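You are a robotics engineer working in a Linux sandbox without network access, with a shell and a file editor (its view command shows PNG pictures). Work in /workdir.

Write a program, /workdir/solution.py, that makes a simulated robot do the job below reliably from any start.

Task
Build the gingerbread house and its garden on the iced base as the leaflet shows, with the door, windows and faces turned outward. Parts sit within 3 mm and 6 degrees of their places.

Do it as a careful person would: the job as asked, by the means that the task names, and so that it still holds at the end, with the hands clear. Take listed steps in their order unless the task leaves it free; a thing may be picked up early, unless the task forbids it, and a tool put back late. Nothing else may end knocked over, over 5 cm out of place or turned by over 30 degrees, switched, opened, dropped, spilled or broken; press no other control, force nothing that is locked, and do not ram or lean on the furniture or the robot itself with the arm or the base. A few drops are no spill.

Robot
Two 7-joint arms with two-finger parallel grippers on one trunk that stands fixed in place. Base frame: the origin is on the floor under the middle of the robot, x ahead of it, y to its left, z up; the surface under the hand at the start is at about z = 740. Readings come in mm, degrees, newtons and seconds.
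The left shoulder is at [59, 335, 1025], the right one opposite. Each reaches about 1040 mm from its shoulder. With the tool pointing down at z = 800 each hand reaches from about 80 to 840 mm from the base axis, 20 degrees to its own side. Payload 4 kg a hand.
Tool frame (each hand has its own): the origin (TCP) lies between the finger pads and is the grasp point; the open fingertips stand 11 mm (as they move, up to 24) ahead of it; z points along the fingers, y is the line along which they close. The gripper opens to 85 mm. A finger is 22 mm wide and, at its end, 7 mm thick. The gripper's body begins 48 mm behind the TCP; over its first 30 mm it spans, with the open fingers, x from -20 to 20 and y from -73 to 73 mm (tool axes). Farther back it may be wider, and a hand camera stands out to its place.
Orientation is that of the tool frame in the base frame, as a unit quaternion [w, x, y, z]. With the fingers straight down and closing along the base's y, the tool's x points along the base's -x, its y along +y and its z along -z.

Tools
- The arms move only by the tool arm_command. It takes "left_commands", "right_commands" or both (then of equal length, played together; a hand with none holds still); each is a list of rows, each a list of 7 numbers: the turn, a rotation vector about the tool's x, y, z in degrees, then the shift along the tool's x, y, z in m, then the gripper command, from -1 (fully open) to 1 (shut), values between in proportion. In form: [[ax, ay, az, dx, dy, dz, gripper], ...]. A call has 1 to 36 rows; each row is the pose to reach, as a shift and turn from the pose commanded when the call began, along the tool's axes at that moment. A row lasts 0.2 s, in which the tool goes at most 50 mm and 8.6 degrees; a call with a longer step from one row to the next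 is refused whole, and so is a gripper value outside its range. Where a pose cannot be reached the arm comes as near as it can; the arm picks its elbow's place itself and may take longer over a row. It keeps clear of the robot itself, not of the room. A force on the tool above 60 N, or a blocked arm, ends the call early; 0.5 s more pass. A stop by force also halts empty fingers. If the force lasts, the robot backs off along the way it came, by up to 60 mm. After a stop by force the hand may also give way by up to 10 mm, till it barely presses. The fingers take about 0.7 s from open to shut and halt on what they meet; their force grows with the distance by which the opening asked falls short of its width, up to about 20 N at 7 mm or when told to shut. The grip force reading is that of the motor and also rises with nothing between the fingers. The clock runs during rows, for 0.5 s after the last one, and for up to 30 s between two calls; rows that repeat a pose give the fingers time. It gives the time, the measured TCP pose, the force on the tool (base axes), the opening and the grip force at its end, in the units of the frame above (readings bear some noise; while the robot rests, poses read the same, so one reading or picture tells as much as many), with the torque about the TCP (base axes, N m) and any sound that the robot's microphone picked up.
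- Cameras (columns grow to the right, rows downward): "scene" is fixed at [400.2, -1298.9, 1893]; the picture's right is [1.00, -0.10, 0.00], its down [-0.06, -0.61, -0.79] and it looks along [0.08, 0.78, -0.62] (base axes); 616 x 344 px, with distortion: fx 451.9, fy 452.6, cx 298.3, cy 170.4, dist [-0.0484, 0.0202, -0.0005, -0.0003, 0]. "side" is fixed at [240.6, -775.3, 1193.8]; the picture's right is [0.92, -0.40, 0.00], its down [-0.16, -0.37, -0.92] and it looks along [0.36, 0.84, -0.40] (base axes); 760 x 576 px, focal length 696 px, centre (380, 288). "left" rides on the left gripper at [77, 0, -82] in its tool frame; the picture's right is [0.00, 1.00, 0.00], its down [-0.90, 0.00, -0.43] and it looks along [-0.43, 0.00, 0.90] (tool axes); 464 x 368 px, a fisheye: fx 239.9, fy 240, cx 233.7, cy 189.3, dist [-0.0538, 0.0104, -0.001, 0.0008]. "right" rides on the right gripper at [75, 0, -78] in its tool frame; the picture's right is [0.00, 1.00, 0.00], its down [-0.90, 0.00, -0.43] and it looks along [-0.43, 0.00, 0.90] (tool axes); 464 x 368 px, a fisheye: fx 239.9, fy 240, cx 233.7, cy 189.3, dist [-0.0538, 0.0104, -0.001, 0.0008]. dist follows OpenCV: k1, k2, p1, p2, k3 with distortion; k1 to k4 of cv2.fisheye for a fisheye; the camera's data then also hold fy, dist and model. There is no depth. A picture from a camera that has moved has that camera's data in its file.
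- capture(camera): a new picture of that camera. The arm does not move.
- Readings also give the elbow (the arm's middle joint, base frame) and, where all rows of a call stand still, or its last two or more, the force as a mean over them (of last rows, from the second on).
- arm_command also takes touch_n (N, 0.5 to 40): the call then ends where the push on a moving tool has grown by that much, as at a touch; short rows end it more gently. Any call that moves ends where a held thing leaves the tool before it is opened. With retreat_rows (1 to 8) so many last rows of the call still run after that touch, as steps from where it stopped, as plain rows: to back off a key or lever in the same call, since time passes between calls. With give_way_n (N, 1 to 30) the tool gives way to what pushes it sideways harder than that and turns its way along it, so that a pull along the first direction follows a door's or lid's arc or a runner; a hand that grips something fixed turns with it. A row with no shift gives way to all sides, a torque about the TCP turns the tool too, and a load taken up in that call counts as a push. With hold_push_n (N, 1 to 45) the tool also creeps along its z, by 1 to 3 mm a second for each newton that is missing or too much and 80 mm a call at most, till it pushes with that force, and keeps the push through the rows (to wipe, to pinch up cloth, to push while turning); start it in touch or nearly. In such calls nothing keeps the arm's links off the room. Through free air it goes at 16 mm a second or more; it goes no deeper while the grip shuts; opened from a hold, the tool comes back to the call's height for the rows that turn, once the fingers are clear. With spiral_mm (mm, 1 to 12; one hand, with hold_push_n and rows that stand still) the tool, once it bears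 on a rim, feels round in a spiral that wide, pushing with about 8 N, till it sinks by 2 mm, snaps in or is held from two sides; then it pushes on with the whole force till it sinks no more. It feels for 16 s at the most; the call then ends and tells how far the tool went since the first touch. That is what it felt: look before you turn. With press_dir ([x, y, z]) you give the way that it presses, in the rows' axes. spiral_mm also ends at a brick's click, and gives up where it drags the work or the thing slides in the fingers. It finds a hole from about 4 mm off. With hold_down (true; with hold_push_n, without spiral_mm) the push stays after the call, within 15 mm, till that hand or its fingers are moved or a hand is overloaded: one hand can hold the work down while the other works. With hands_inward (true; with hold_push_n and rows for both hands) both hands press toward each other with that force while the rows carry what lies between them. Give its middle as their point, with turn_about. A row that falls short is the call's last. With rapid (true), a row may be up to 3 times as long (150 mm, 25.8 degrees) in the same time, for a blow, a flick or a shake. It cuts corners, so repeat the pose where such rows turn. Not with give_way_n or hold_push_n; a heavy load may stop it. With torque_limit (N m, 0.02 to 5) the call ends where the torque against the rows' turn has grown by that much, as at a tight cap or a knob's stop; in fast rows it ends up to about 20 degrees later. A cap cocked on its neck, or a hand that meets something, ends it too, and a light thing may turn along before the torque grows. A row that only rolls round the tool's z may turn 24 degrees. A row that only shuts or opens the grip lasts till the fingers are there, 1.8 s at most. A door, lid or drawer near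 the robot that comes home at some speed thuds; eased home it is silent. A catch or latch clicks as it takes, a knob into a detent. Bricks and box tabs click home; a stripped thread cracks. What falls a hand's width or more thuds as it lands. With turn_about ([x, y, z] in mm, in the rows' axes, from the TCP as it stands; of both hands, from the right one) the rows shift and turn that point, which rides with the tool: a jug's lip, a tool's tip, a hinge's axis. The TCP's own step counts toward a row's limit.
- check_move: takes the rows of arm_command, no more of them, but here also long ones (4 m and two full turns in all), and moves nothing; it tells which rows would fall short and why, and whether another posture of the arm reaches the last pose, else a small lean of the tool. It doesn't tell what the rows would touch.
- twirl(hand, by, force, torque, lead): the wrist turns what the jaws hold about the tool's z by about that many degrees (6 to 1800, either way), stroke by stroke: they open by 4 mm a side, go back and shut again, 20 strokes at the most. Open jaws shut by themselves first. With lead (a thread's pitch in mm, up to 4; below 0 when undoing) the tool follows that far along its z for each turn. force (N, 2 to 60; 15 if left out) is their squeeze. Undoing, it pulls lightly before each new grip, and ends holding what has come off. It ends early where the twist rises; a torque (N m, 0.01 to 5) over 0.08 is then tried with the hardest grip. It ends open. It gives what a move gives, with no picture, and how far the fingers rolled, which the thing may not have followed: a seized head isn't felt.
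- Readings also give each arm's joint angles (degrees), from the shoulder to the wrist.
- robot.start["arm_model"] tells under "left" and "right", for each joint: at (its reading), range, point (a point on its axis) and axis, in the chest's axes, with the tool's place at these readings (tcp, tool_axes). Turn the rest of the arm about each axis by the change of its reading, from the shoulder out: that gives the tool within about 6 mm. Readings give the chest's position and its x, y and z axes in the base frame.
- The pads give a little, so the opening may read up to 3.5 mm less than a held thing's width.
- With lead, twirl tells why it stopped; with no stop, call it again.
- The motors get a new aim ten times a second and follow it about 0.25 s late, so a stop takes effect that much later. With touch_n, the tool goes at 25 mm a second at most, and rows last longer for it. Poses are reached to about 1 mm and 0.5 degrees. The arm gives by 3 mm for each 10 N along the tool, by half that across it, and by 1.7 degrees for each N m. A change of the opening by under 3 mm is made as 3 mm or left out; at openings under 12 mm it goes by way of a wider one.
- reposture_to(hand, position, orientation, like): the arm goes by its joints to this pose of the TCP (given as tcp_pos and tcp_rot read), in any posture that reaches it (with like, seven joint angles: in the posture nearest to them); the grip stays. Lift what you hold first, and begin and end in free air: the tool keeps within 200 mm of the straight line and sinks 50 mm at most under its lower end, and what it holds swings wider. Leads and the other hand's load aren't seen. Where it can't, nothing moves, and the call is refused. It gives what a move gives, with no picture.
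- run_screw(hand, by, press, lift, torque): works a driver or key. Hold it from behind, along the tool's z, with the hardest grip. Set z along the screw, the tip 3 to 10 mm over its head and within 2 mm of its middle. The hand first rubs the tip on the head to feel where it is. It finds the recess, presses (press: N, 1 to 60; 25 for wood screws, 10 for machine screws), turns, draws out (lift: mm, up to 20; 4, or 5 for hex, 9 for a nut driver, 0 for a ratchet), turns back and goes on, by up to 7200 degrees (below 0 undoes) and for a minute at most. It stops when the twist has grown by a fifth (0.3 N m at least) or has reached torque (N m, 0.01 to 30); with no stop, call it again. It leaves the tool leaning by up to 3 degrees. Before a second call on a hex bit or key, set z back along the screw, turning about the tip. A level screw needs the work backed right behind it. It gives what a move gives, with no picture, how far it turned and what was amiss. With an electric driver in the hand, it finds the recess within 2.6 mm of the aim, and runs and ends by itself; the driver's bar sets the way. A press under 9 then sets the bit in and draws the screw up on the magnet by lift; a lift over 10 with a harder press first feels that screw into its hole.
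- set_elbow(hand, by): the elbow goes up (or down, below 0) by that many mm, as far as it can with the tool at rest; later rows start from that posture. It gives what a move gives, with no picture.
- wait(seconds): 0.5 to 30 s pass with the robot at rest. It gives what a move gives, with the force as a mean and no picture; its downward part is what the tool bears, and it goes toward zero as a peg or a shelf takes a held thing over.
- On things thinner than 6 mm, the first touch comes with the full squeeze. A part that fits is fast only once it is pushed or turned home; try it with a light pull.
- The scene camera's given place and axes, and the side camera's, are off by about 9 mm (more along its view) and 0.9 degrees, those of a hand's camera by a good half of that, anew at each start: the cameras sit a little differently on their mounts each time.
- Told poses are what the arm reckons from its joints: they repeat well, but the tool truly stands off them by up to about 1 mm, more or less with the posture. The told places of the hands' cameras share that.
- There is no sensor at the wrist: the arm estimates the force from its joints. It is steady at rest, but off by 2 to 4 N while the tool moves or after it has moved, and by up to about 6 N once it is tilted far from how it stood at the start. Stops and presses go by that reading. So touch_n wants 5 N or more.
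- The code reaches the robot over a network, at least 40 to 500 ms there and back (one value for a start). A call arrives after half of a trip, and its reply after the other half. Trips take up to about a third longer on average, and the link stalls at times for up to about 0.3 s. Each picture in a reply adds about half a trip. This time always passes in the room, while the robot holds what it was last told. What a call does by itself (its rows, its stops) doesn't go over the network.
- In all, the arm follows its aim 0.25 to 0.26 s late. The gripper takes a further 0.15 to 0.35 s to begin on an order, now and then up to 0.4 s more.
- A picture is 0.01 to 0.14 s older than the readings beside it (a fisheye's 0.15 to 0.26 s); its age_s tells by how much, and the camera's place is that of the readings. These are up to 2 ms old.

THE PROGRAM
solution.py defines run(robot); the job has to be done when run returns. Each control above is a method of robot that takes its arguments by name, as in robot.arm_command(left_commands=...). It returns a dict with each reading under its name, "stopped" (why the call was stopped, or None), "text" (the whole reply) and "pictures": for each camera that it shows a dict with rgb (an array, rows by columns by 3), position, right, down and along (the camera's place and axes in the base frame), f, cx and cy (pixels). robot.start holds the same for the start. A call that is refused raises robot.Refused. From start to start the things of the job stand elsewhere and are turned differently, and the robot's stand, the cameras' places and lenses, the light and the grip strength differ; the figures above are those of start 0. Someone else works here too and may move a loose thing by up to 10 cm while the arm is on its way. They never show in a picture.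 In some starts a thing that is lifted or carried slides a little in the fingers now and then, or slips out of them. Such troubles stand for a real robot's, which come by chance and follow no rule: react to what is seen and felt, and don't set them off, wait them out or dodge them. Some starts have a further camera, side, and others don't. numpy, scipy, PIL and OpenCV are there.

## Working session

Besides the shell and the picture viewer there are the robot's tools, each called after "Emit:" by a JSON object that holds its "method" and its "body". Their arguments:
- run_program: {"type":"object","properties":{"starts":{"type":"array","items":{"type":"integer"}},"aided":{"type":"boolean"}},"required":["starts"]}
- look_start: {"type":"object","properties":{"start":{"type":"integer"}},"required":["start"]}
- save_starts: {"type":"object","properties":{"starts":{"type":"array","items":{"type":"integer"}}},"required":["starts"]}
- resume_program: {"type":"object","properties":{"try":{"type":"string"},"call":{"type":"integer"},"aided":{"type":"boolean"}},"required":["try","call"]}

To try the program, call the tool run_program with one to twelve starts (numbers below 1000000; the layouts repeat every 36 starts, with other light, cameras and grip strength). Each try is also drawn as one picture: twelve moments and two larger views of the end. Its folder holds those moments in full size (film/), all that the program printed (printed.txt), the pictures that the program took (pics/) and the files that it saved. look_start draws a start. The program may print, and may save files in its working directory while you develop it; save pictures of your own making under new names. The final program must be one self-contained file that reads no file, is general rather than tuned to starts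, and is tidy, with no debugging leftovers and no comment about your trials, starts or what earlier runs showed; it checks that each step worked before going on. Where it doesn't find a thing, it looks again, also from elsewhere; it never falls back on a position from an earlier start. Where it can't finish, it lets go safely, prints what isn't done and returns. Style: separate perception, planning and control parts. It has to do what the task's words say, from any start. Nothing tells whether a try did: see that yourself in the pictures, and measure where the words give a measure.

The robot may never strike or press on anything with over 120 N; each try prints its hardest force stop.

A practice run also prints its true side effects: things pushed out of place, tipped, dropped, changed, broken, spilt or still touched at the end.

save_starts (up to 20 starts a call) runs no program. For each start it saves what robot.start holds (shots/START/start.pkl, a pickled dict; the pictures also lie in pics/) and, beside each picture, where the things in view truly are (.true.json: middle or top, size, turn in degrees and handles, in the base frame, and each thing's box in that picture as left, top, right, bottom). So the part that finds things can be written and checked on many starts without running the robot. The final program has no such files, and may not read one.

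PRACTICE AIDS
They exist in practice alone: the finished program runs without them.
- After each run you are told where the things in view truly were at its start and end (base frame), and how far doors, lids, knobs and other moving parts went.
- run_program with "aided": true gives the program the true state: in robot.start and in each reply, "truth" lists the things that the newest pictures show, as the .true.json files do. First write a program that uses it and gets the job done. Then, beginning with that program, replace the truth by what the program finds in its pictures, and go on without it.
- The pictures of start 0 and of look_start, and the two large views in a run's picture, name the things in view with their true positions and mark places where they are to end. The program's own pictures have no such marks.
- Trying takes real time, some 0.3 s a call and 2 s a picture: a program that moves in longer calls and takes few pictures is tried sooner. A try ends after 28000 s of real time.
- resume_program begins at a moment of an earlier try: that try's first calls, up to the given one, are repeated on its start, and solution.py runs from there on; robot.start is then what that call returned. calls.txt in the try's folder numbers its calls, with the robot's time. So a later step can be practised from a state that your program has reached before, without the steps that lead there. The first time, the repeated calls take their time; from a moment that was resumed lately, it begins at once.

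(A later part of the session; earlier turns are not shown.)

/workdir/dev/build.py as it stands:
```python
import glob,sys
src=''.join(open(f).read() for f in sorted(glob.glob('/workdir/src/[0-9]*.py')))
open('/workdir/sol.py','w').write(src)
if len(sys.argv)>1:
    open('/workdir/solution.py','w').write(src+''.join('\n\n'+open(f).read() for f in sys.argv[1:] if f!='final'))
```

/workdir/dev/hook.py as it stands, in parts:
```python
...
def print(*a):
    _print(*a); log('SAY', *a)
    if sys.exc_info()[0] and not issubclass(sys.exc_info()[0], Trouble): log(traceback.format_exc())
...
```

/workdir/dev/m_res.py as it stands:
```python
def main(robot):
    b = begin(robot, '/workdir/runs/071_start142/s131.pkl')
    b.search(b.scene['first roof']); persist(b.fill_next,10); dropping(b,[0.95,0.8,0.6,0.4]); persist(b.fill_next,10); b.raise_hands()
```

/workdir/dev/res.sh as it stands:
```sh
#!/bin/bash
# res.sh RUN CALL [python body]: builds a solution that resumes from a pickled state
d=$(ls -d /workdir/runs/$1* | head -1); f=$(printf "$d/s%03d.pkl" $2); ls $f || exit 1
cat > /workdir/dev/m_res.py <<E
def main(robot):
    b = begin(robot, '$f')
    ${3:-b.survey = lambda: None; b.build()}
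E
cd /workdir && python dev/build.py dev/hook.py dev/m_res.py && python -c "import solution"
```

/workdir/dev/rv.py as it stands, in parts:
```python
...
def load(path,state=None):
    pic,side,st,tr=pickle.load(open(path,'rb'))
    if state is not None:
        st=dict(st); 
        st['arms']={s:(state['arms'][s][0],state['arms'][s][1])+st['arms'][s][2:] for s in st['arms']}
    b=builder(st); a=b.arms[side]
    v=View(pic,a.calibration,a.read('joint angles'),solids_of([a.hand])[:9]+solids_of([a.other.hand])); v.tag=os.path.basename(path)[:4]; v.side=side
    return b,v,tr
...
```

```bash
cd /workdir && sed -n 30,90p runs/078_start142/log.txt | cut -c1-260
```

```text
  move 153 left [505.64  96.7  910.06] err [ 0.08 -0.26  0.28  0.14  0.12 -0.03] F [2.1, -1.1, -1.1] w 27.2 0.2 j [ 14  50  -4  63 -17  90   2] tw -7 t 369.8 
  move 154 left [505.28 111.08 950.16] err [-0.27 -0.28  0.27 -0.15 -0.12 -0.31] F [1.8, -1.7, -1.5] w 85.2 0.0 j [ 11  44  -6  65 -16  91   8] tw -0 t 372.9 
  look v155 left t 372.9
    fit base 1 [-0.24  0.24 -0.    0.    0.    0.02] 132/140
    measured True first roof true ead roof [0.13 0.6  2.77] dyaw 0.6 tilt 40
  DONE right roof True est [ 0.1  0.2 -1.3  0.2  0.3  0. ] true ead roof [0.29 0.73 1.5 ] dyaw 0.6 tilt 40
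PICK second roof left call 155 cost 0.9 lean 0 hold [ -4.8    2.77  34.57  -7.07 -26.38 -29.44] cpu 14
  move 156 left [414.92 345.19 829.57] err [-0.47 -0.36 -0.3   0.18 -0.06 -0.09] F [1.0, -0.3, -1.3] w 35.6 0.2 j [ -3  41  11  98 -16  69  -8] tw -30 t 375.9 
  look v157 left t 375.9
  move 158 left [413.8  345.55 814.56] err [-0.08  0.17  0.05  0.25 -0.06  0.04] F [1.5, -1.1, -0.1] w 35.6 0.0 j [ -3  43  11  98 -16  67  -7] tw -30 t 377.6 
  move 159 left [413.81 345.56 774.56] err [ 0.44  0.05 -0.22  0.24 -0.06  0.04] F [1.0, -1.9, 0.3] w 35.6 0.1 j [ -4  47  10  99 -17  62  -6] tw -30 t 381.1 
  grip 160 left 17.8 19.2 3.8
  move 161 left [414.15 345.76 789.66] err [ 0.15  0.41 -0.41  0.03  0.52  0.09] F [-0.8, -0.7, -4.4] w 19.2 3.8 j [ -4  45  10  99 -17  63  -6] tw -30 t 405.8 
  move 162 left [342.03  68.04 892.71] err [ 0.22 -0.38 -0.61 -0.06  0.15 -0.37] F [1.1, 2.1, -1.5] w 19.2 4.0 j [ 64  26   9 109  20  54 -56] tw -76 t 410.1 
DROP at [359.32  74.97 863.49] 40
  move 164 left [357.49  79.28 998.31] err [ 0.77  0.45 -0.88 -0.1  -0.1   0.04] F [2.5, 3.1, -2.1] w 85.2 0.1 j [ 50   9  13 106  -3  58 -55] tw -76 t 413.6 
  look v165 left t 413.6
  find_roof (array([293.49,  65.99, 755.31]), -167.7, 18.9, 'true ead roof [-0.46  0.88  2.32] dyaw -0.3 tilt 18')
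  move 166 left [299.24  81.7  874.99] err [-0.53  0.06  0.17 -0.03 -0.07 -0.07] F [2.8, -0.6, 1.6] w 85.2 0.1 j [ 21  20 -20 122  -5  38 106] tw 90 t 422.4 
  look v167 left t 422.4
  move 169 left [302.71  42.6  914.38] err [-0.68  0.4  -0.05  0.13 -0.09  0.02] F [0.7, 2.3, -0.6] w 85.2 0.0 j [  76   28   37  102  -14   65 -101] tw -135 t 429.7 
  look v170 left t 429.7
  spot_roof [293.76  65.68 755.7 ] 19.0 true ead roof [-0.17  0.55  2.01] dyaw -0.3 tilt 18
SAY Setback: the second roof slipped out of the hand.
PICK second roof right call 170 cost 0.7 lean 0 hold [ -5.55   0.    34.57   0.   -27.     0.  ] cpu 40
  move 171 left [ 440.  620. 1070.] err [ 0.61  0.26 -0.42  0.1  -0.07 -0.09] F [0.4, 2.0, -0.4] w 85.2 0.0 j [ -2  32  65  74 -29  91 -98] tw -135 t 434.2 
  reposture left (171, [-1.7, 32.1, 65.0, 74.1, -28.8, 91.0, -98.1]) [-24.9, 23.5, 20.6, 73.2, -8.1, 84.8, -115.9] [ 438.7  621.7 1070.2]
  move 174 right [270.32  60.71 842.18] err [-1.5   1.57  1.06  0.02 -0.24 -0.03] F [-1.6, -0.6, 0.1] w 35.2 0.0 j [ 40  40 -28  98  14  53 -60] tw 59 t 443.9 
  look v175 right t 443.9
  move 176 right [275.56  61.98 828.18] err [ 0.47  0.04  0.15  0.08 -0.11 -0.1 ] F [-1.1, -0.9, -0.1] w 35.2 0.0 j [ 40  41 -28  97  15  52 -60] tw 58 t 446.4 
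  move 177 right [288.32  64.7  790.36] err [ 0.46 -0.18  0.8   0.08 -0.11 -0.09] F [-1.4, 0.4, 0.5] w 35.2 0.0 j [ 40  46 -26  97  18  48 -60] tw 58 t 449.8 
  grip 178 right 17.8 20.0 4.3
  move 179 right [283.74  63.8  803.78] err [ 0.15 -0.01  0.07  0.06 -0.08 -0.07] F [-0.6, -1.3, -2.7] w 20.0 4.8 j [ 40  44 -27  97  17  49 -60] tw 58 t 468.7 
  move 180 right [331.41  60.03 885.51] err [-1.1  -0.65 -0.53 -0.2  -0.04  0.23] F [-2.4, -0.1, -1.4] w 20.0 4.2 j [ 45  31 -21 101  25  47 -68] tw 74 t 470.6 
DROP at [345.33  63.48 855.35] 36
   !! call 181 arm_command None ['heard: crash']
  move 182 right [ 440. -620. 1070.] err [-1.52 -0.78 -1.84  0.28  0.12 -0.16] F [-1.3, 1.0, -0.3] w 33.6 0.0 j [-26  23  18  73  -7  84 -56] tw 74 t 476.8 
  move 183 left [357.49  79.28 998.31] err [-0.79 -0.77  0.29 -0.01 -0.08  0.04] F [0.7, 1.6, -1.3] w 85.2 0.0 j [  26   10  -17  105    4   58 -121] tw -135 t 480.7 
  look v184 left t 480.7
  find_roof None
  move 185 left [ 440.  620. 1070.] err [-0.11 -0.17 -0.65 -0.03  0.07  0.01] F [1.2, -0.5, -1.8] w 85.2 0.1 j [ -25   24   21   73   -8   85 -116] tw -135 t 487.1 
  move 186 right [357.49 -79.28 998.31] err [-1.04  0.58  0.32 -0.26 -0.3   0.06] F [-0.3, -1.7, -1.3] w 85.2 0.0 j [ 23  11 -20 105   5  59 -60] tw 74 t 490.9 
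  look v187 right t 490.9
  find_roof None
  move 188 right [ 440. -620. 1070.] err [-0.78 -0.6  -0.95  0.51  0.02  0.12] F [-2.0, 0.1, -0.6] w 85.2 0.1 j [-27  23  16  73  -6  84 -56] tw 74 t 498.8 
  move 189 left [470.68 218.31 998.21] err [-0.35 -0.67 -0.17  0.09  0.02 -0.1 ] F [0.2, 1.3, -1.2] w 85.2 0.1 j [  13   14   -2  100    0   60 -118] tw -135 t 501.8 
  look v190 left t 501.8
  find_roof None
  move 191 left [ 440.  620. 1070.] err [ 0.16  0.9   0.15  0.07 -0.06 -0.02] F [2.8, 1.4, -2.5] w 85.2 0.0 j [ -24   24   22   73   -9   85 -116] tw -135 t 507.7 
  move 192 right [ 470.68 -218.31  998.21] err [-1.46  0.98  0.02 -0.06 -0.24  0.08] F [-0.3, -0.6, -0.5] w 85.2 0.0 j [  9  14  -7 100   2  59 -58] tw 74 t 510.8 
  look v193 right t 510.8
  find_roof None
  move 194 right [ 440. -620. 1070.] err [ 0.31 -0.77 -0.36  0.25 -0.2  -0.14] F [0.2, 0.5, -0.6] w 85.2 0.0 j [-28  23  16  73  -6  84 -56] tw 73 t 518.1 
  move 195 left [648.62 111.88 997.83] err [-0.59 -0.55 -0.44  0.15  0.08  0.29] F [0.8, 0.9, -1.6] w 85.2 0.1 j [  21   41    2   56   -2   76 -124] tw -135 t 521.8 
  look v196 left t 521.8
  find_roof None
  move 197 left [392.41 395.03 998.48] err [ 0.69 -0.97  0.24 -0.01 -0.03 -0.03] F [2.7, 1.6, -1.1] w 85.2 0.1 j [  -1    3   11  114   -1   58 -114] tw -135 t 527.2 
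  look v198 left t 527.2
  find_roof None
  move 199 left [ 440.  620. 1070.] err [ 0.31 -0.21  0.37  0.07 -0.07 -0.04] F [0.2, 3.0, -1.7] w 85.2 0.1 j [ -21   24   26   74  -10   85 -114] tw -135 t 532.3 
  move 200 right [ 648.62 -111.88  997.83] err [-0.59  0.54  0.43 -0.03  0.01 -0.05] F [1.1, 0.3, 0.5] w 85.2 0.1 j [ 19  41  -2  56   2  76 -65] tw 73 t 536.2 
```

View /workdir/runs/078_start142/film.png

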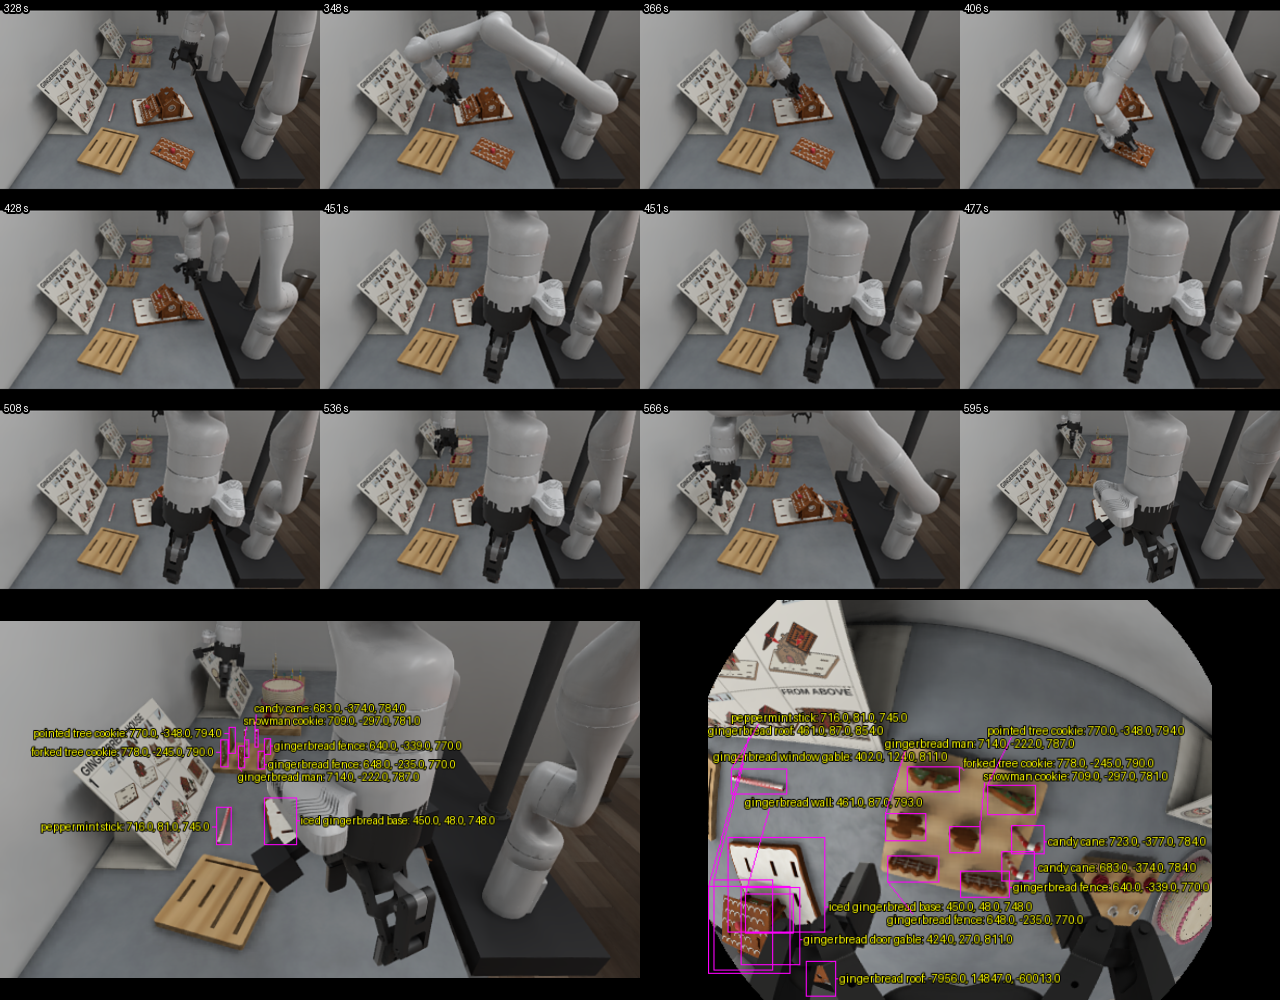

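```bash
cd /workdir && python -c "
import pickle; st=pickle.load(open('runs/077_start142/end.pkl','rb')); print(st['n'])" && cp runs/077_start142/end.pkl runs/077_start142/s175.pkl && dev/res.sh 077_start142 175 "persist(b.fill_next,4); b.raise_hands()"; wc -l runs/077_start142/calls.txt
```

```text
175
/workdir/runs/077_start142/s175.pkl
175 runs/077_start142/calls.txt
```

Emit:
{"method": "resume_program", "body": {"try": "runs/077_start142", "call": 175, "aided": true}}

```text
start 142: the program ran to its end; ended at 519 s after 20 calls; force stops 0; side effects: none; picture: runs/079_start142/film.png
truly, at the start (base frame, mm): iced gingerbread base middle [450.0, 48.0, 748.0], turned 13.0 degrees; gingerbread wall middle [607.0, 362.0, 783.0], turned -105.0 degrees; gingerbread wall middle [653.0, 350.0, 783.0], turned -105.0 degrees; gingerbread door gable middle [699.0, 337.0, 813.0], turned -105.0 degrees; gingerbread window gable middle [746.0, 324.0, 813.0], turned -105.0 degrees; gingerbread fence middle [648.0, -235.0, 770.0], turned -94.0 degrees; gingerbread fence middle [640.0, -339.0, 770.0], turned -94.0 degrees; gingerbread man middle [714.0, -222.0, 787.0], turned -94.0 degrees; snowman cookie middle [709.0, -297.0, 781.0], turned -94.0 degrees; forked tree cookie middle [778.0, -245.0, 790.0], turned -94.0 degrees; pointed tree cookie middle [770.0, -348.0, 794.0], turned -94.0 degrees; gingerbread roof middle [408.0, 343.0, 753.0], turned -120.0 degrees; candy cane middle [683.0, -374.0, 784.0], turned -94.0 degrees; gingerbread roof middle [483.0, -253.0, 753.0], turned 66.0 degrees; candy cane middle [723.0, -377.0, 784.0], turned -94.0 degrees; peppermint stick middle [614.0, -46.0, 745.0], turned 132.0 degrees
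truly, at the end (base frame, mm): iced gingerbread base middle [450.0, 48.0, 748.0], turned 13.0 degrees; gingerbread wall middle [365.0, 64.0, 793.0], turned -77.0 degrees; gingerbread wall middle [462.0, 87.0, 793.0], turned 103.0 degrees; gingerbread door gable middle [424.0, 27.0, 811.0], turned 13.0 degrees; gingerbread window gable middle [403.0, 125.0, 811.0], turned -167.0 degrees; gingerbread fence middle [648.0, -235.0, 770.0], turned -94.0 degrees; gingerbread fence middle [640.0, -339.0, 770.0], turned -94.0 degrees; gingerbread man middle [714.0, -222.0, 787.0], turned -94.0 degrees; snowman cookie middle [709.0, -297.0, 781.0], turned -94.0 degrees; forked tree cookie middle [778.0, -245.0, 790.0], turned -94.0 degrees; pointed tree cookie middle [770.0, -348.0, 794.0], turned -94.0 degrees; gingerbread roof middle [366.0, 65.0, 854.0], turned -168.0 degrees; candy cane middle [683.0, -374.0, 784.0], turned -94.0 degrees; gingerbread roof middle [461.0, 86.0, 854.0], turned 12.0 degrees; candy cane middle [723.0, -377.0, 784.0], turned -94.0 degrees; peppermint stick middle [716.0, 81.0, 745.0], turned 0.0 degrees
```

```bash
cd /workdir && cat src/1_geometry.py
```

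```text
"""Builds the gingerbread house and its garden on the iced base, as the leaflet shows.

Lengths are in mm, angles in degrees, poses are 4 x 4 matrices. The parts of this file:
geometry, the kit, perception, planning, control and the job itself.
"""
import contextlib
import functools
import itertools
import math

import cv2
import numpy as np
from scipy.optimize import linprog
from scipy.spatial.transform import Rotation

# =====================================================================================
# Geometry
# =====================================================================================

UP = np.array([0.0, 0.0, 1.0])
inverse = np.linalg.inv
norm = np.linalg.norm


def unit(v):
    v = np.asarray(v, float)
    return v / np.maximum(norm(v, axis=-1, keepdims=True), 1e-9)


def dot(a, b):
    return (a * b).sum(-1)


def make_pose(rotation, position):
    pose = np.eye(4)
    pose[:3, :3], pose[:3, 3] = rotation, position
    return pose


def frame(x=0.0, y=0.0, z=0.0, rx=0.0, ry=0.0, rz=0.0):
    """A pose from turns about the fixed x, y and z axes, followed by a shift."""
    (cx, sx), (cy, sy), (cz, sz) = ((math.cos(math.radians(a)), math.sin(math.radians(a))) for a in (rx, ry, rz))
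    return np.array([[cz * cy, cz * sy * sx - sz * cx, cz * sy * cx + sz * sx, x],
                     [sz * cy, sz * sy * sx + cz * cx, sz * sy * cx - cz * sx, y],
                     [-sy, cy * sx, cy * cx, z], [0.0, 0.0, 0.0, 1.0]])


def from_step(step):
    """A pose from six numbers: a shift and a rotation vector."""
    return make_pose(Rotation.from_rotvec(step[3:], degrees=True).as_matrix(), step[:3])


def to_step(pose):
    return np.r_[pose[:3, 3], Rotation.from_matrix(pose[:3, :3]).as_rotvec(degrees=True)]


def apply(pose, points):
    return np.asarray(points, float) @ pose[:3, :3].T + pose[:3, 3]


def shifted(pose, shift):
    return make_pose(pose[:3, :3], pose[:3, 3] + shift)


def turned(pose, rotation_vector, point):
    """The pose after a turn about an axis through a point, both in the outer frame."""
    turn = Rotation.from_rotvec(rotation_vector, degrees=True).as_matrix()
    return make_pose(turn, point - turn @ point) @ pose


def spun(pose, angle):
    return turned(pose, UP * angle, pose[:3, 3])


def gap(a, b):
    """The distance and the angle between two poses."""
    step = to_step(inverse(a) @ b)
    return norm(step[:3]), norm(step[3:])


def even_steps(poses, shift, turn):
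    """Poses along a path, its first left out, each at most a shift and a turn from the one before."""
    steps = [to_step(inverse(a) @ b) for a, b in zip(poses, poses[1:])]
    done = np.cumsum([0] + [max(norm(step[:3]) / shift, norm(step[3:]) / turn, 1e-6) for step in steps])
    stations = np.interp(np.linspace(0, done[-1], math.ceil(done[-1]) + 1)[1:-1], done, range(len(done)))
    return [poses[int(s)] @ from_step(steps[int(s)] * (s % 1)) for s in stations] + poses[-1:]


def heading(pose):
    return math.degrees(math.atan2(pose[1, 0], pose[0, 0]))


def slant(pose):
    return math.degrees(math.acos(min(1.0, pose[2, 2])))


def level(pose):
    return frame(*pose[:3, 3], rz=heading(pose))


def direction(angle):
    return np.array([math.cos(math.radians(angle)), math.sin(math.radians(angle)), 0.0])


def along_line(point, line):
    """The pose at a point whose x runs along a line and whose y is level."""
    y = unit(np.cross(UP, line))
    return make_pose(np.c_[unit(line), y, np.cross(unit(line), y)], point)


def smooth(share):
    share = min(max(share, 0.0), 1.0)
    return share * share * (3 - 2 * share)


def arc(x, y, radius, start, stop, count):
    return [(x, y) + radius * direction(a)[:2] for a in np.linspace(start, stop, count)]


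def circle(x, y, radius, count=16):
    return arc(x, y, radius, 0, 360, count + 1)[:-1]


def rectangle(x, y, width, depth):
    return [(x + i * width / 2, y + j * depth / 2) for i, j in ((-1, -1), (1, -1), (1, 1), (-1, 1))]


def mirrored(half):
    """A whole outline from its right half, which runs from the bottom to the top."""
    return list(half) + [(-x, y) for x, y in reversed(half) if abs(x) > 1e-6]


def spread(length, spacing):
    """Evenly spaced fractions of a length, clear of both ends."""
    count = max(1, round(length / spacing))
    return (np.arange(count) + 0.5) / count


# Colour classes, as bits
BROWN, TAN, GREY, WHITE, RED, GREEN, DARK = (1 << k for k in range(7))
PALE = GREY | WHITE
ANY = BROWN | TAN | PALE | RED | GREEN

# Kinds of feature: the outline against the background, an edge on a face, a thin line on a face
OUTLINE, EDGE, LINE = range(3)


class Features:
    """Points on a model where a picture shows a change of colour.

    Each has five vectors (point, tangent, outward direction, the normals of the two faces that
    meet there) and three numbers (kind, colours inside, colours outside).
    """

    def __init__(self, vectors=(), codes=()):
        self.vectors = np.array(vectors, float).reshape(-1, 5, 3)
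        self.codes = np.array(codes, int).reshape(-1, 3)

    def __add__(self, other):
        return Features(np.r_[self.vectors, other.vectors], np.r_[self.codes, other.codes])

    def __getitem__(self, chosen):
        return Features(self.vectors[chosen], self.codes[chosen])

    def __len__(self):
        return len(self.codes)

    def moved(self, pose):
        vectors = self.vectors @ pose[:3, :3].T
        vectors[:, 0] += pose[:3, 3]
        return Features(vectors, self.codes)


def marks(points, height, kind, inside, outside, closed=False, spacing=4.0):
    """Features along a line on a face that looks along z; its inside lies on the left."""
    points = [np.array([x, y, height]) for x, y in points]
    vectors = []
    for a, b in zip(points, points[1:] + points[:1] * closed):
        tangent = unit(b - a)
        vectors += [(a + (b - a) * f, tangent, np.cross(tangent, UP), UP, UP) for f in spread(norm(b - a), spacing)]
    return Features(vectors, [(kind, inside, outside)] * len(vectors))


class Prism:
    """A counter-clockwise polygon drawn out along its z, set into a model by a pose."""

    def __init__(self, outline, low, high, colour, place=np.eye(4)):
        self.corners = np.array(outline, float)
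        self.sides = np.roll(self.corners, -1, axis=0) - self.corners
        self.low, self.high, self.colour, self.place = low, high, colour, place
        self.bounds = np.array([np.r_[self.corners.min(0), low], np.r_[self.corners.max(0), high]])

    def features(self, spacing, outside, caps=True):
        vectors = []
        tangents = unit(np.c_[self.sides, np.zeros(len(self.sides))])
        normals = np.cross(tangents, UP)
        for k, (corner, side) in enumerate(zip(self.corners, self.sides)):
            for z, cap in ((self.low, -UP), (self.high, UP)) * caps:
                vectors += [(np.r_[corner + side * f, z], tangents[k], normals[k] + cap, normals[k], cap)
                            for f in spread(norm(side), spacing)]
            if np.cross(tangents[k - 1], tangents[k])[2] > 0.01:
                length = self.high - self.low
                vectors += [(np.r_[corner, self.low + length * f], UP, normals[k - 1] + normals[k],
                             normals[k - 1], normals[k]) for f in spread(length, min(spacing, length / 3))]
        return Features(vectors, [(OUTLINE, self.colour, outside)] * len(vectors)).moved(self.place)

    def cloud(self):
        """Points on the surface, for collision checks."""
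        contour = self.corners.astype(np.float32)
        flat = [c + s * f for c, s in zip(self.corners, self.sides) for f in np.arange(0, 1, 1 / math.ceil(norm(s) / 8))]
        grid = itertools.product(*(np.arange(a + 7, b, 14.0) for a, b in self.bounds.T[:2]))
        flat += [p for p in grid if cv2.pointPolygonTest(contour, p, False) > 0]
        heights = np.linspace(self.low, self.high, 2 + int((self.high - self.low) / 19))
        return apply(self.place, [(x, y, z) for x, y in flat for z in heights])

    def entry(self, pose, origin, rays):
        """How many ray lengths from the origin each ray enters the prism (infinite for a miss)."""
        back = inverse(pose @ self.place)
        start, rays = apply(back, origin), rays @ back[:3, :3].T + 1e-9
        limits = (self.bounds[:, None] - start) / rays
        first, last = limits.min(0), limits.max(0)
        near = (first.max(1) < last.min(1)) & (last.min(1) > 0)
        result = np.full(len(rays), np.inf)
        if near.any():
            ray, first, last = rays[near, None], first[near, 2:], last[near, 2:]
            to = self.corners - start[:2]
            cross = ray[..., 0] * self.sides[:, 1] - ray[..., 1] * self.sides[:, 0] + 1e-15
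            at = (to[:, 0] * self.sides[:, 1] - to[:, 1] * self.sides[:, 0]) / cross
            along = (to[:, 0] * ray[..., 1] - to[:, 1] * ray[..., 0]) / cross
            crossed = (along >= 0) & (along < 1) & (at > first)
            through_side = np.where(crossed & (at < last), at, np.inf).min(1)
            result[near] = np.where(crossed.sum(1) % 2 == 1, first[:, 0], through_side)
        return result


def first_hits(solids, origin, rays):
    """Where each ray first meets one of the solids (pairs of a prism and a pose), and its colour (0 for a miss)."""
    entries = np.array([solid.entry(pose, origin, rays) for solid, pose in solids])
    colours = np.array([solid.colour for solid, _ in solids])
    return entries.min(0), colours[entries.argmin(0)] * np.isfinite(entries.min(0))


def solids_of(things):
    return [(solid, thing.pose) for thing in things for solid in thing.model.solids]


def margin(model, pose, cloud):
    """The level distance of points from the outline of a thing; below 0 where they lie inside it."""
    beyond = np.abs(apply(inverse(level(pose)), cloud) - model.middle)[:, :2] - np.ptp(model.bounds, axis=0)[:2] / 2
    return (norm(np.maximum(beyond, 0), axis=1) + np.minimum(beyond.max(1), 0)).min()


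class Model:
    """The shape and the look of one kind of thing."""

    def __init__(self, solids, features):
        self.solids, self.features = solids, features
        self.cloud = np.vstack([solid.cloud() for solid in solids])
        self.bounds = np.array([self.cloud.min(0), self.cloud.max(0)])
        self.middle = self.bounds.mean(0)


class Thing:
    """A thing in the room. It moves with its parent: a rack, the base or a hand."""

    def __init__(self, name, model, local, parent=None):
        self.name, self.model, self.local, self.parent = name, model, local, parent

    @property
    def pose(self):
        return self.local if self.parent is None else self.parent.pose @ self.local

    def put(self, pose, parent):
        self.parent = parent
        self.local = pose if parent is None else inverse(parent.pose) @ pose

    def correct(self, change):
        self.put(change @ self.pose, self.parent)
```

```bash
cd /workdir && sed -n 1,330p src/3_perception.py
```

```text
# =====================================================================================
# Perception
# =====================================================================================

WORK_AREA = ((200.0, 960.0), (-660.0, 660.0))

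# How far a thing may be from where it is thought to be, along and about its axes
ANYHOW = (10, 10, 10, 8, 8, 8)
FLAT = (6, 6, 0.02, 0.01, 0.01, 1.5)
STEADY = (0.9, 0.9, 0.01, 0.01, 0.01, 0.15)
IN_RACK = (0.2, 0.1, 0.1, 4, 0.1, 0.1)
IN_SLOT = (0.7, 0.7, 0.2, 4, 0.2, 0.6)
IN_HOLE = (0.5, 0.5, 0.2, 2.5, 2.5, 0.4)
IN_HAND = (4, 1.5, 4, 0.5, 4, 0.5)
SIDEWAYS = (0.01, 2, 0.01, 0.4, 0.01, 0.3)
UPWARD = (0.3, 0.3, 8, 0.1, 0.1, 0.1)
LET_GO = (2, 2, 2, 3, 2, 2)

# A picture tells little about how far off a round rod is
ROD_IN_HAND = {CANE: (4, 1, 0.3, 0.01, 0.01, 0.4), STICK: (0.01, 1, 0.3, 0.01, 1, 0.5)}
ROD_LET_GO = {CANE: (0.5, 0.5, 0.2, 2.5, 2.5, 6), STICK: (0.01, 2, 0.1, 0.01, 0.1, 2)}

# How a cookie may slide between the fingers: when it is carried, and when it misses its slot
SLIPS = list(itertools.product(np.arange(-8, 8.1, 0.5), [0], (-8, -4, 0, 2)))
RISES = [(0, 0, z) for z in range(13)]

# How things look from above: size, colours, colours beside them, headings to try, further turns that look alike
FOOTPRINTS = {BASE: (BASE_SIZE, WHITE, GREY | TAN, range(0, 180, 5), (0, 180)),
              RACK: (RACK_SIZE, TAN, PALE, range(0, 180, 5), (0, 90, 180, 270)),
              ROOF: (ROOF_SIZE, BROWN | RED, GREY, range(0, 180, 5), (0, 180)),
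              LEAFLET: (LEAFLET_FOOT, WHITE, GREY, range(-120, -55, 5), (0,))}
BOARD_HEIGHTS = {BASE: BASE_SIZE[2], RACK: RACK_SIZE[2], ROOF: ROOF_SIZE[2]}


def in_work_area(point):
    return all(low < value < high for value, (low, high) in zip(point, WORK_AREA))


def classify(rgb, table_colour):
    """The colour class of every pixel, judged against the colour of the table."""
    level = np.log((rgb + 3) / (table_colour + 3))
    warm, yellow, light = level[..., 0] - level[..., 1], level[..., 1] - level[..., 2], level[..., 1]
    rules = [((warm < -0.18) & (yellow > 0.1), GREEN),
             ((warm > 0.13) & (yellow < 0.4 * warm) & (level[..., 0] > -1.0), RED),
             ((warm > 0.37) | ((warm > 0.27) & (light < -0.9)), BROWN),
             (light < -0.85, DARK),
             ((warm > 0.13) & (yellow > 0.2), TAN),
             (light > 0.22, WHITE)]
    return np.select(*zip(*rules), GREY).astype(np.uint8)


class Calibration:
    """How one arm's joints and its camera stand off from what the robot tells."""

    SIGMA = np.r_[5.0, 5.0, 9.0, [0.6] * 3, [0.1] * 7]

    def __init__(self, arm_model, chest):
        self.model, self.chest = arm_model, chest
        self.values = np.zeros(13)
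        self.table_colour = None

    def joint_axes(self, angles):
        """A point on each joint's axis and its direction, in the base frame."""
        pose, points, axes = self.chest, [], []
        for point, axis, at, angle in zip(self.model["point"], self.model["axis"], self.model["at"], angles):
            points.append(apply(pose, point))
            axes.append(pose[:3, :3] @ unit(axis))
            pose = turned(pose, axes[-1] * (angle - at), points[-1])
        return np.array(points), np.array(axes)

    def bend(self, joints):
        """The motion that takes a told pose of the hand to the true one."""
        points, axes = joints
        turns = self.values[6:, None] * axes
        return from_step(np.r_[np.cross(points, np.radians(turns)).sum(0), turns.sum(0)])


class View:
    """One picture of a hand's camera, with the solids of the hands that may stand in it."""

    def __init__(self, picture, calibration, angles, hands):
        self.calibration, self.joints = calibration, calibration.joint_axes(angles)
        axes = Rotation.from_matrix(np.array([picture[k] for k in ("right", "down", "along")]).T)
        self.told = make_pose(axes.as_matrix(), picture["position"])
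        self.focal = np.array([picture["f"], picture.get("fy", picture["f"])])
        self.centre = np.array([picture["cx"], picture["cy"]])
        self.distortion = np.array(picture["dist"][:4], float)
        self.rgb, self.hands = np.asarray(picture["rgb"], np.float32), hands
        self.update()
        if calibration.table_colour is None:
            calibration.table_colour = self.table_colour()
        self.labels = classify(cv2.GaussianBlur(self.rgb, (3, 3), 0.6), calibration.table_colour)

    def update(self):
        """Takes up the arm's newest calibration."""
        self.pose = self.calibration.bend(self.joints) @ self.told @ from_step(self.calibration.values[:6])
        self.eye = self.pose[:3, 3]

    def project(self, points):
        local = (points - self.eye) @ self.pose[:3, :3]
        radius = np.hypot(local[..., 0], local[..., 1]) + 1e-9
        angle = np.arctan2(radius, local[..., 2])
        bent = angle * np.polyval(np.r_[self.distortion[::-1], 1], angle ** 2)
        return local[..., :2] * (bent / radius)[..., None] * self.focal + self.centre

    def rays(self, pixels):
        flat = (pixels - self.centre) / self.focal
        bent = angle = norm(flat, axis=-1, keepdims=True) + 1e-9
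        for _ in range(6):
            angle = bent / np.polyval(np.r_[self.distortion[::-1], 1], angle ** 2)
        return np.concatenate([flat / bent * np.sin(angle), np.cos(angle)], -1) @ self.pose[:3, :3].T

    def at_height(self, pixels, z):
        rays = self.rays(pixels)
        return self.eye + rays * ((z - self.eye[2]) / rays[..., 2])[..., None]

    def shows(self, pixels, margin=5):
        size = np.array(self.rgb.shape[1::-1])
        inside = (pixels > margin).all(-1) & (pixels < size - 1 - margin).all(-1)
        return inside & (norm(pixels - self.centre, axis=-1) < self.focal[0] * 0.98 - margin)

    def sample(self, image, pixels, mode=cv2.INTER_NEAREST):
        pixels = np.clip(pixels, -1e3, 1e4).astype(np.float32)
        return cv2.remap(image, pixels[..., 0], pixels[..., 1], mode)

    def labels_at(self, points):
        """The colour class in which a grid of points appears; 0 outside the picture."""
        pixels = self.project(points)
        return self.sample(self.labels, pixels) * self.shows(pixels)

    def table_colour(self):
        """The usual colour of what has the commonest tint, without the dark fingers and the white icing."""
        pixels = self.project(plan_grid(((280, 700), (-450, 450)), 8, TABLE_Z))
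        colours = self.sample(self.rgb, pixels)[self.shows(pixels)]
        colours = colours[colours[:, 1] > 0.55 * np.median(colours[:, 1])]
        tints = np.log((colours + 3) / (colours[:, 1:2] + 3))
        colours = colours[norm(tints - np.median(tints, axis=0), axis=1) < 0.1]
        return np.median(colours[colours[:, 1] <= np.percentile(colours[:, 1], 70)], axis=0)

    def first_hits(self, things, rays):
        return first_hits(solids_of(things) + self.hands, self.eye, rays)

    def visible(self, features, things):
        """Those of the features that this picture should show clearly."""
        point, tangent, _, first, second = features.vectors.transpose(1, 0, 2)
        sight = unit(self.eye - point)
        facing = np.where(features.codes[:, 0] == OUTLINE, dot(first, sight) * dot(second, sight) < 0, dot(first, sight) > 0.3)
        keep = facing & (np.abs(dot(tangent, sight)) < 0.97) & self.shows(self.project(point))
        features, sight = features[keep], sight[keep]
        point, tangent, outward, first, _ = features.vectors.transpose(1, 0, 2)
        outline = features.codes[:, 0] == OUTLINE
        across = unit(np.cross(tangent, sight))
        across *= np.sign(dot(across, outward))[:, None]
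        features.vectors[outline, 2] = across[outline]
        pixel_size = norm(self.eye - point, axis=1, keepdims=True) / self.focal[0]
        probes = point + np.where(outline[:, None], 2.5 * pixel_size * across, 0.5 * first)
        entry, behind = self.first_hits(things, probes - self.eye)
        return features[(entry > 0.998) & ~(outline & (np.where(behind, behind, GREY) & ~features.codes[:, 2] > 0))]

    def match(self, features, radius):
        """Looks across each feature for its change of colour.

        Gives which were found, how many pixels off, and how that offset grows with a shift and a
        turn (about the origin of the base frame) of the feature.
        """
        point, tangent, outward = features.vectors.transpose(1, 0, 2)[:3]
        pixel = self.project(point)
        slopes = np.stack([self.project(point + 0.1 * axis) - pixel for axis in np.eye(3)], -1) / 0.1
        normal = unit(np.einsum("nij,nj->ni", slopes, tangent))[:, ::-1] * [1, -1]
        normal *= np.sign(dot(normal, np.einsum("nij,nj->ni", slopes, outward)))[:, None]
        gradient = np.einsum("ni,nij->nj", normal, slopes)
        offsets = np.arange(-radius - 5, radius + 5.1, 0.5)
        line = pixel[:, None] + normal[:, None] * offsets[:, None]
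        colours, labels = self.sample(self.rgb, line, cv2.INTER_LINEAR), self.sample(self.labels, line)
        near = np.exp(-(offsets[10:-10] / radius) ** 2)
        found, offset = find_edges(colours, labels, features.codes, near)
        lines = features.codes[:, 0] == LINE
        found[lines], offset[lines] = find_lines(colours[lines], labels[lines], features.codes[lines], near)
        return found, offset / 2 + offsets[0], np.c_[gradient, np.radians(np.cross(point, gradient))]


def window(profiles, shift):
    """The searched part of profiles that have ten spare samples at each end, moved by some samples."""
    return profiles[:, 10 + shift:profiles.shape[1] - 10 + shift]


def around(profiles, best, reach):
    return profiles[np.arange(len(best))[:, None], best[:, None] + np.arange(-reach, reach + 1)]


def find_edges(colours, labels, codes, weight):
    """In each profile, the step from the inside colours to the outside colours, to a fraction of a sample."""
    inside, outside = labels & codes[:, 1:2] > 0, labels & codes[:, 2:3] > 0
    fits = (sum(window(inside, -k) * 1 for k in range(2, 7)) >= 2) & (sum(window(outside, k) * 1 for k in range(2, 7)) >= 3)
    strength = fits * norm(window(colours, 2) - window(colours, -2), axis=2) * weight
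    best = strength.argmax(1) + 10
    part = around(colours, best, 5)
    start, step = part[:, :2].mean(1), part[:, -2:].mean(1) - part[:, :2].mean(1)
    share = np.clip(dot(part - start[:, None], step[:, None]) / (dot(step, step)[:, None] + 1), 0, 1)
    return (strength.max(1) > 4) & (norm(step, axis=1) > 15), best + 5.5 - share.sum(1)


def find_lines(colours, labels, codes, weight):
    """In each profile, the middle of a light line on the outside colours."""
    blue, outside = colours[..., 2], labels & codes[:, 2:3] > 0
    fits = np.all([sum(window(outside, s * k) * 1 for k in range(5, 11)) >= 2 for s in (-1, 1)], axis=0)
    strength = fits * (window(blue, 0) - np.maximum(window(blue, -8), window(blue, 8))) * weight
    best = strength.argmax(1) + 10
    part = around(blue, best, 8)
    part = np.maximum(part - (part.max(1) + part.min(1))[:, None] / 2, 0) + 1e-6
    return strength.max(1) > 10, best + part @ np.arange(-8, 9) / part.sum(1)


def plan_grid(area, spacing, z):
    x, y = np.meshgrid(*(np.arange(a, b, spacing) for a, b in area), indexing="ij")
    return np.stack([x, y, np.full(x.shape, z)], -1).astype(float)


def twist_map(pose):
    """Turns a step in the axes of a pose into a shift and a turn about the base frame's origin."""
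    rotation, result = pose[:3, :3], np.zeros((6, 6))
    result[:3, :3] = result[3:, 3:] = rotation
    result[:3, 3:] = np.radians(np.cross(pose[:3, 3], rotation.T).T)
    return result


def solve_robustly(rows, offsets, sigma, so_far, scale):
    """The step that best explains the offsets, outliers aside, for unknowns with a known spread."""
    rows, known = rows * sigma, so_far / np.maximum(sigma, 1e-9)
    step, weight = np.zeros(len(sigma)), np.ones(len(offsets))
    for width in (4 * scale, 2 * scale, scale, scale):
        weight = 1.5 / (1 + ((offsets - rows @ step) / width) ** 2)
        step = np.linalg.solve((rows.T * weight) @ rows + np.eye(len(sigma)), (rows.T * weight) @ offsets - known)
    return step * sigma


class Fit:
    """The motion that brings a model onto a picture, and the share of its features that then agree."""

    def __init__(self, change=np.eye(4), step=np.zeros(6), hits=0, count=0):
        self.change, self.step, self.hits, self.count = change, step, hits, count
        self.score = hits / max(count, 20)


class Scene:
    """What is known of the things on the table."""

    def __init__(self):
        self.things = {}

    def __getitem__(self, name):
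        return self.things[name]

    def __iter__(self):
        return iter(self.things.values())

    def add(self, thing):
        self.things[thing.name] = thing
        return thing

    def copy(self):
        scene = Scene()
        for thing in self:
            scene.add(Thing(thing.name, thing.model, thing.pose)).put(thing.pose, scene.things.get(getattr(thing.parent, "name", None)))
        return scene

    def family(self, thing):
        return [thing] + [other for other in self if other.parent is thing]

    def cloud(self, without=()):
        return np.vstack([np.zeros((0, 3))] + [apply(t.pose, t.model.cloud) for t in self if t not in without])

    def fit(self, views, thing, sigma, radii, about=None, start=np.eye(4), members=None):
        """Fits a thing with all that stands on it, without changing it.

        sigma is the expected error along and about the axes of the pose 'about'; radii are the
        search widths in pixels; start is a motion to try first.
        """
        local, sigma = thing.local, np.array(sigma, float)
        about = start @ (thing.pose if about is None else about)
        members = members or self.family(thing)
        things = list(dict.fromkeys(list(self) + members))
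        total, change, seen = np.zeros(6), start, None
        for k, radius in enumerate(list(radii) + [2]):
            if seen is None or k == len(radii) - 1:
                thing.correct(change)
                features = sum((t.model.features.moved(t.pose) for t in members), Features())
                seen = [(view, view.visible(features, things).moved(inverse(change))) for view in views]
                seen = [(view, chosen) for view, chosen in seen if len(chosen)]
                thing.local = local
                if not seen:
                    return Fit()
            found, offsets, rows = map(np.concatenate, zip(*(v.match(f.moved(change), radius) for v, f in seen)))
            if k == len(radii):
                return Fit(change, total, int((found & (np.abs(offsets) < 1.2)).sum()), len(found))
            total += solve_robustly(rows[found] @ twist_map(about), offsets[found], sigma, total, max(0.6, radius / 5))
            change = about @ from_step(total) @ inverse(about) @ start


def calibrate(views, scene, level):
    """Finds the errors of the arms and their cameras, and the base's pose, from pictures of its slots."""
    base = scene["base"]
    owners = list(dict.fromkeys(view.calibration for view in views))
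    sigma = np.concatenate([[20.0, 20.0, 0.02, 0.01, 0.01, 5.0] if level else [20.0] * 3 + [5.0] * 3]
                           + [Calibration.SIGMA] * len(owners))
    origin = frame(*base.pose[:2, 3], TABLE_Z + BASE_SIZE[2], rz=heading(base.pose)) if level else base.pose
    total = np.zeros(6)
    # Each picture is matched on its own first, so that large errors cannot mislead the common fit.
    guides = [scene.fit([view], base, (8, 8, 8, 1, 1, 2), (12, 6, 3)).change @ base.pose for view in views]
    for radius in (3, 3, 2, 2):
        base.put(origin @ from_step(total), None)
        all_rows, all_offsets, counts = [], [], []
        for view, guide in zip(views, guides or [base.pose] * len(views)):
            seen = view.visible(SLOTS.features.moved(guide), list(scene)[1:])
            found, offsets, rows = view.match(seen, radius) if len(seen) else (np.zeros(0, bool), np.zeros(0), np.zeros((0, 6)))
            rows, offsets = rows[found], offsets[found]
            offsets = offsets + rows @ to_step(guide @ inverse(base.pose))
            points, axes = view.joints
            column = 6 + 13 * owners.index(view.calibration)
            full = np.zeros((len(rows), len(sigma)))
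            full[:, :6] = rows @ twist_map(origin)
            full[:, column:column + 6] = -rows @ twist_map(view.pose)
            full[:, column + 6:column + 13] = -rows @ np.c_[np.radians(np.cross(points, axes)), axes].T
            all_rows.append(full), all_offsets.append(offsets), counts.append(len(seen))
        so_far = np.concatenate([total] + [owner.values for owner in owners])
        step = solve_robustly(np.vstack(all_rows), np.concatenate(all_offsets), sigma, so_far, 5.0 if guides else 0.6)
        total, guides = total + step[:6], None
        for k, owner in enumerate(owners):
            owner.values = owner.values + step[6 + 13 * k:19 + 13 * k]
        for view in views:
```

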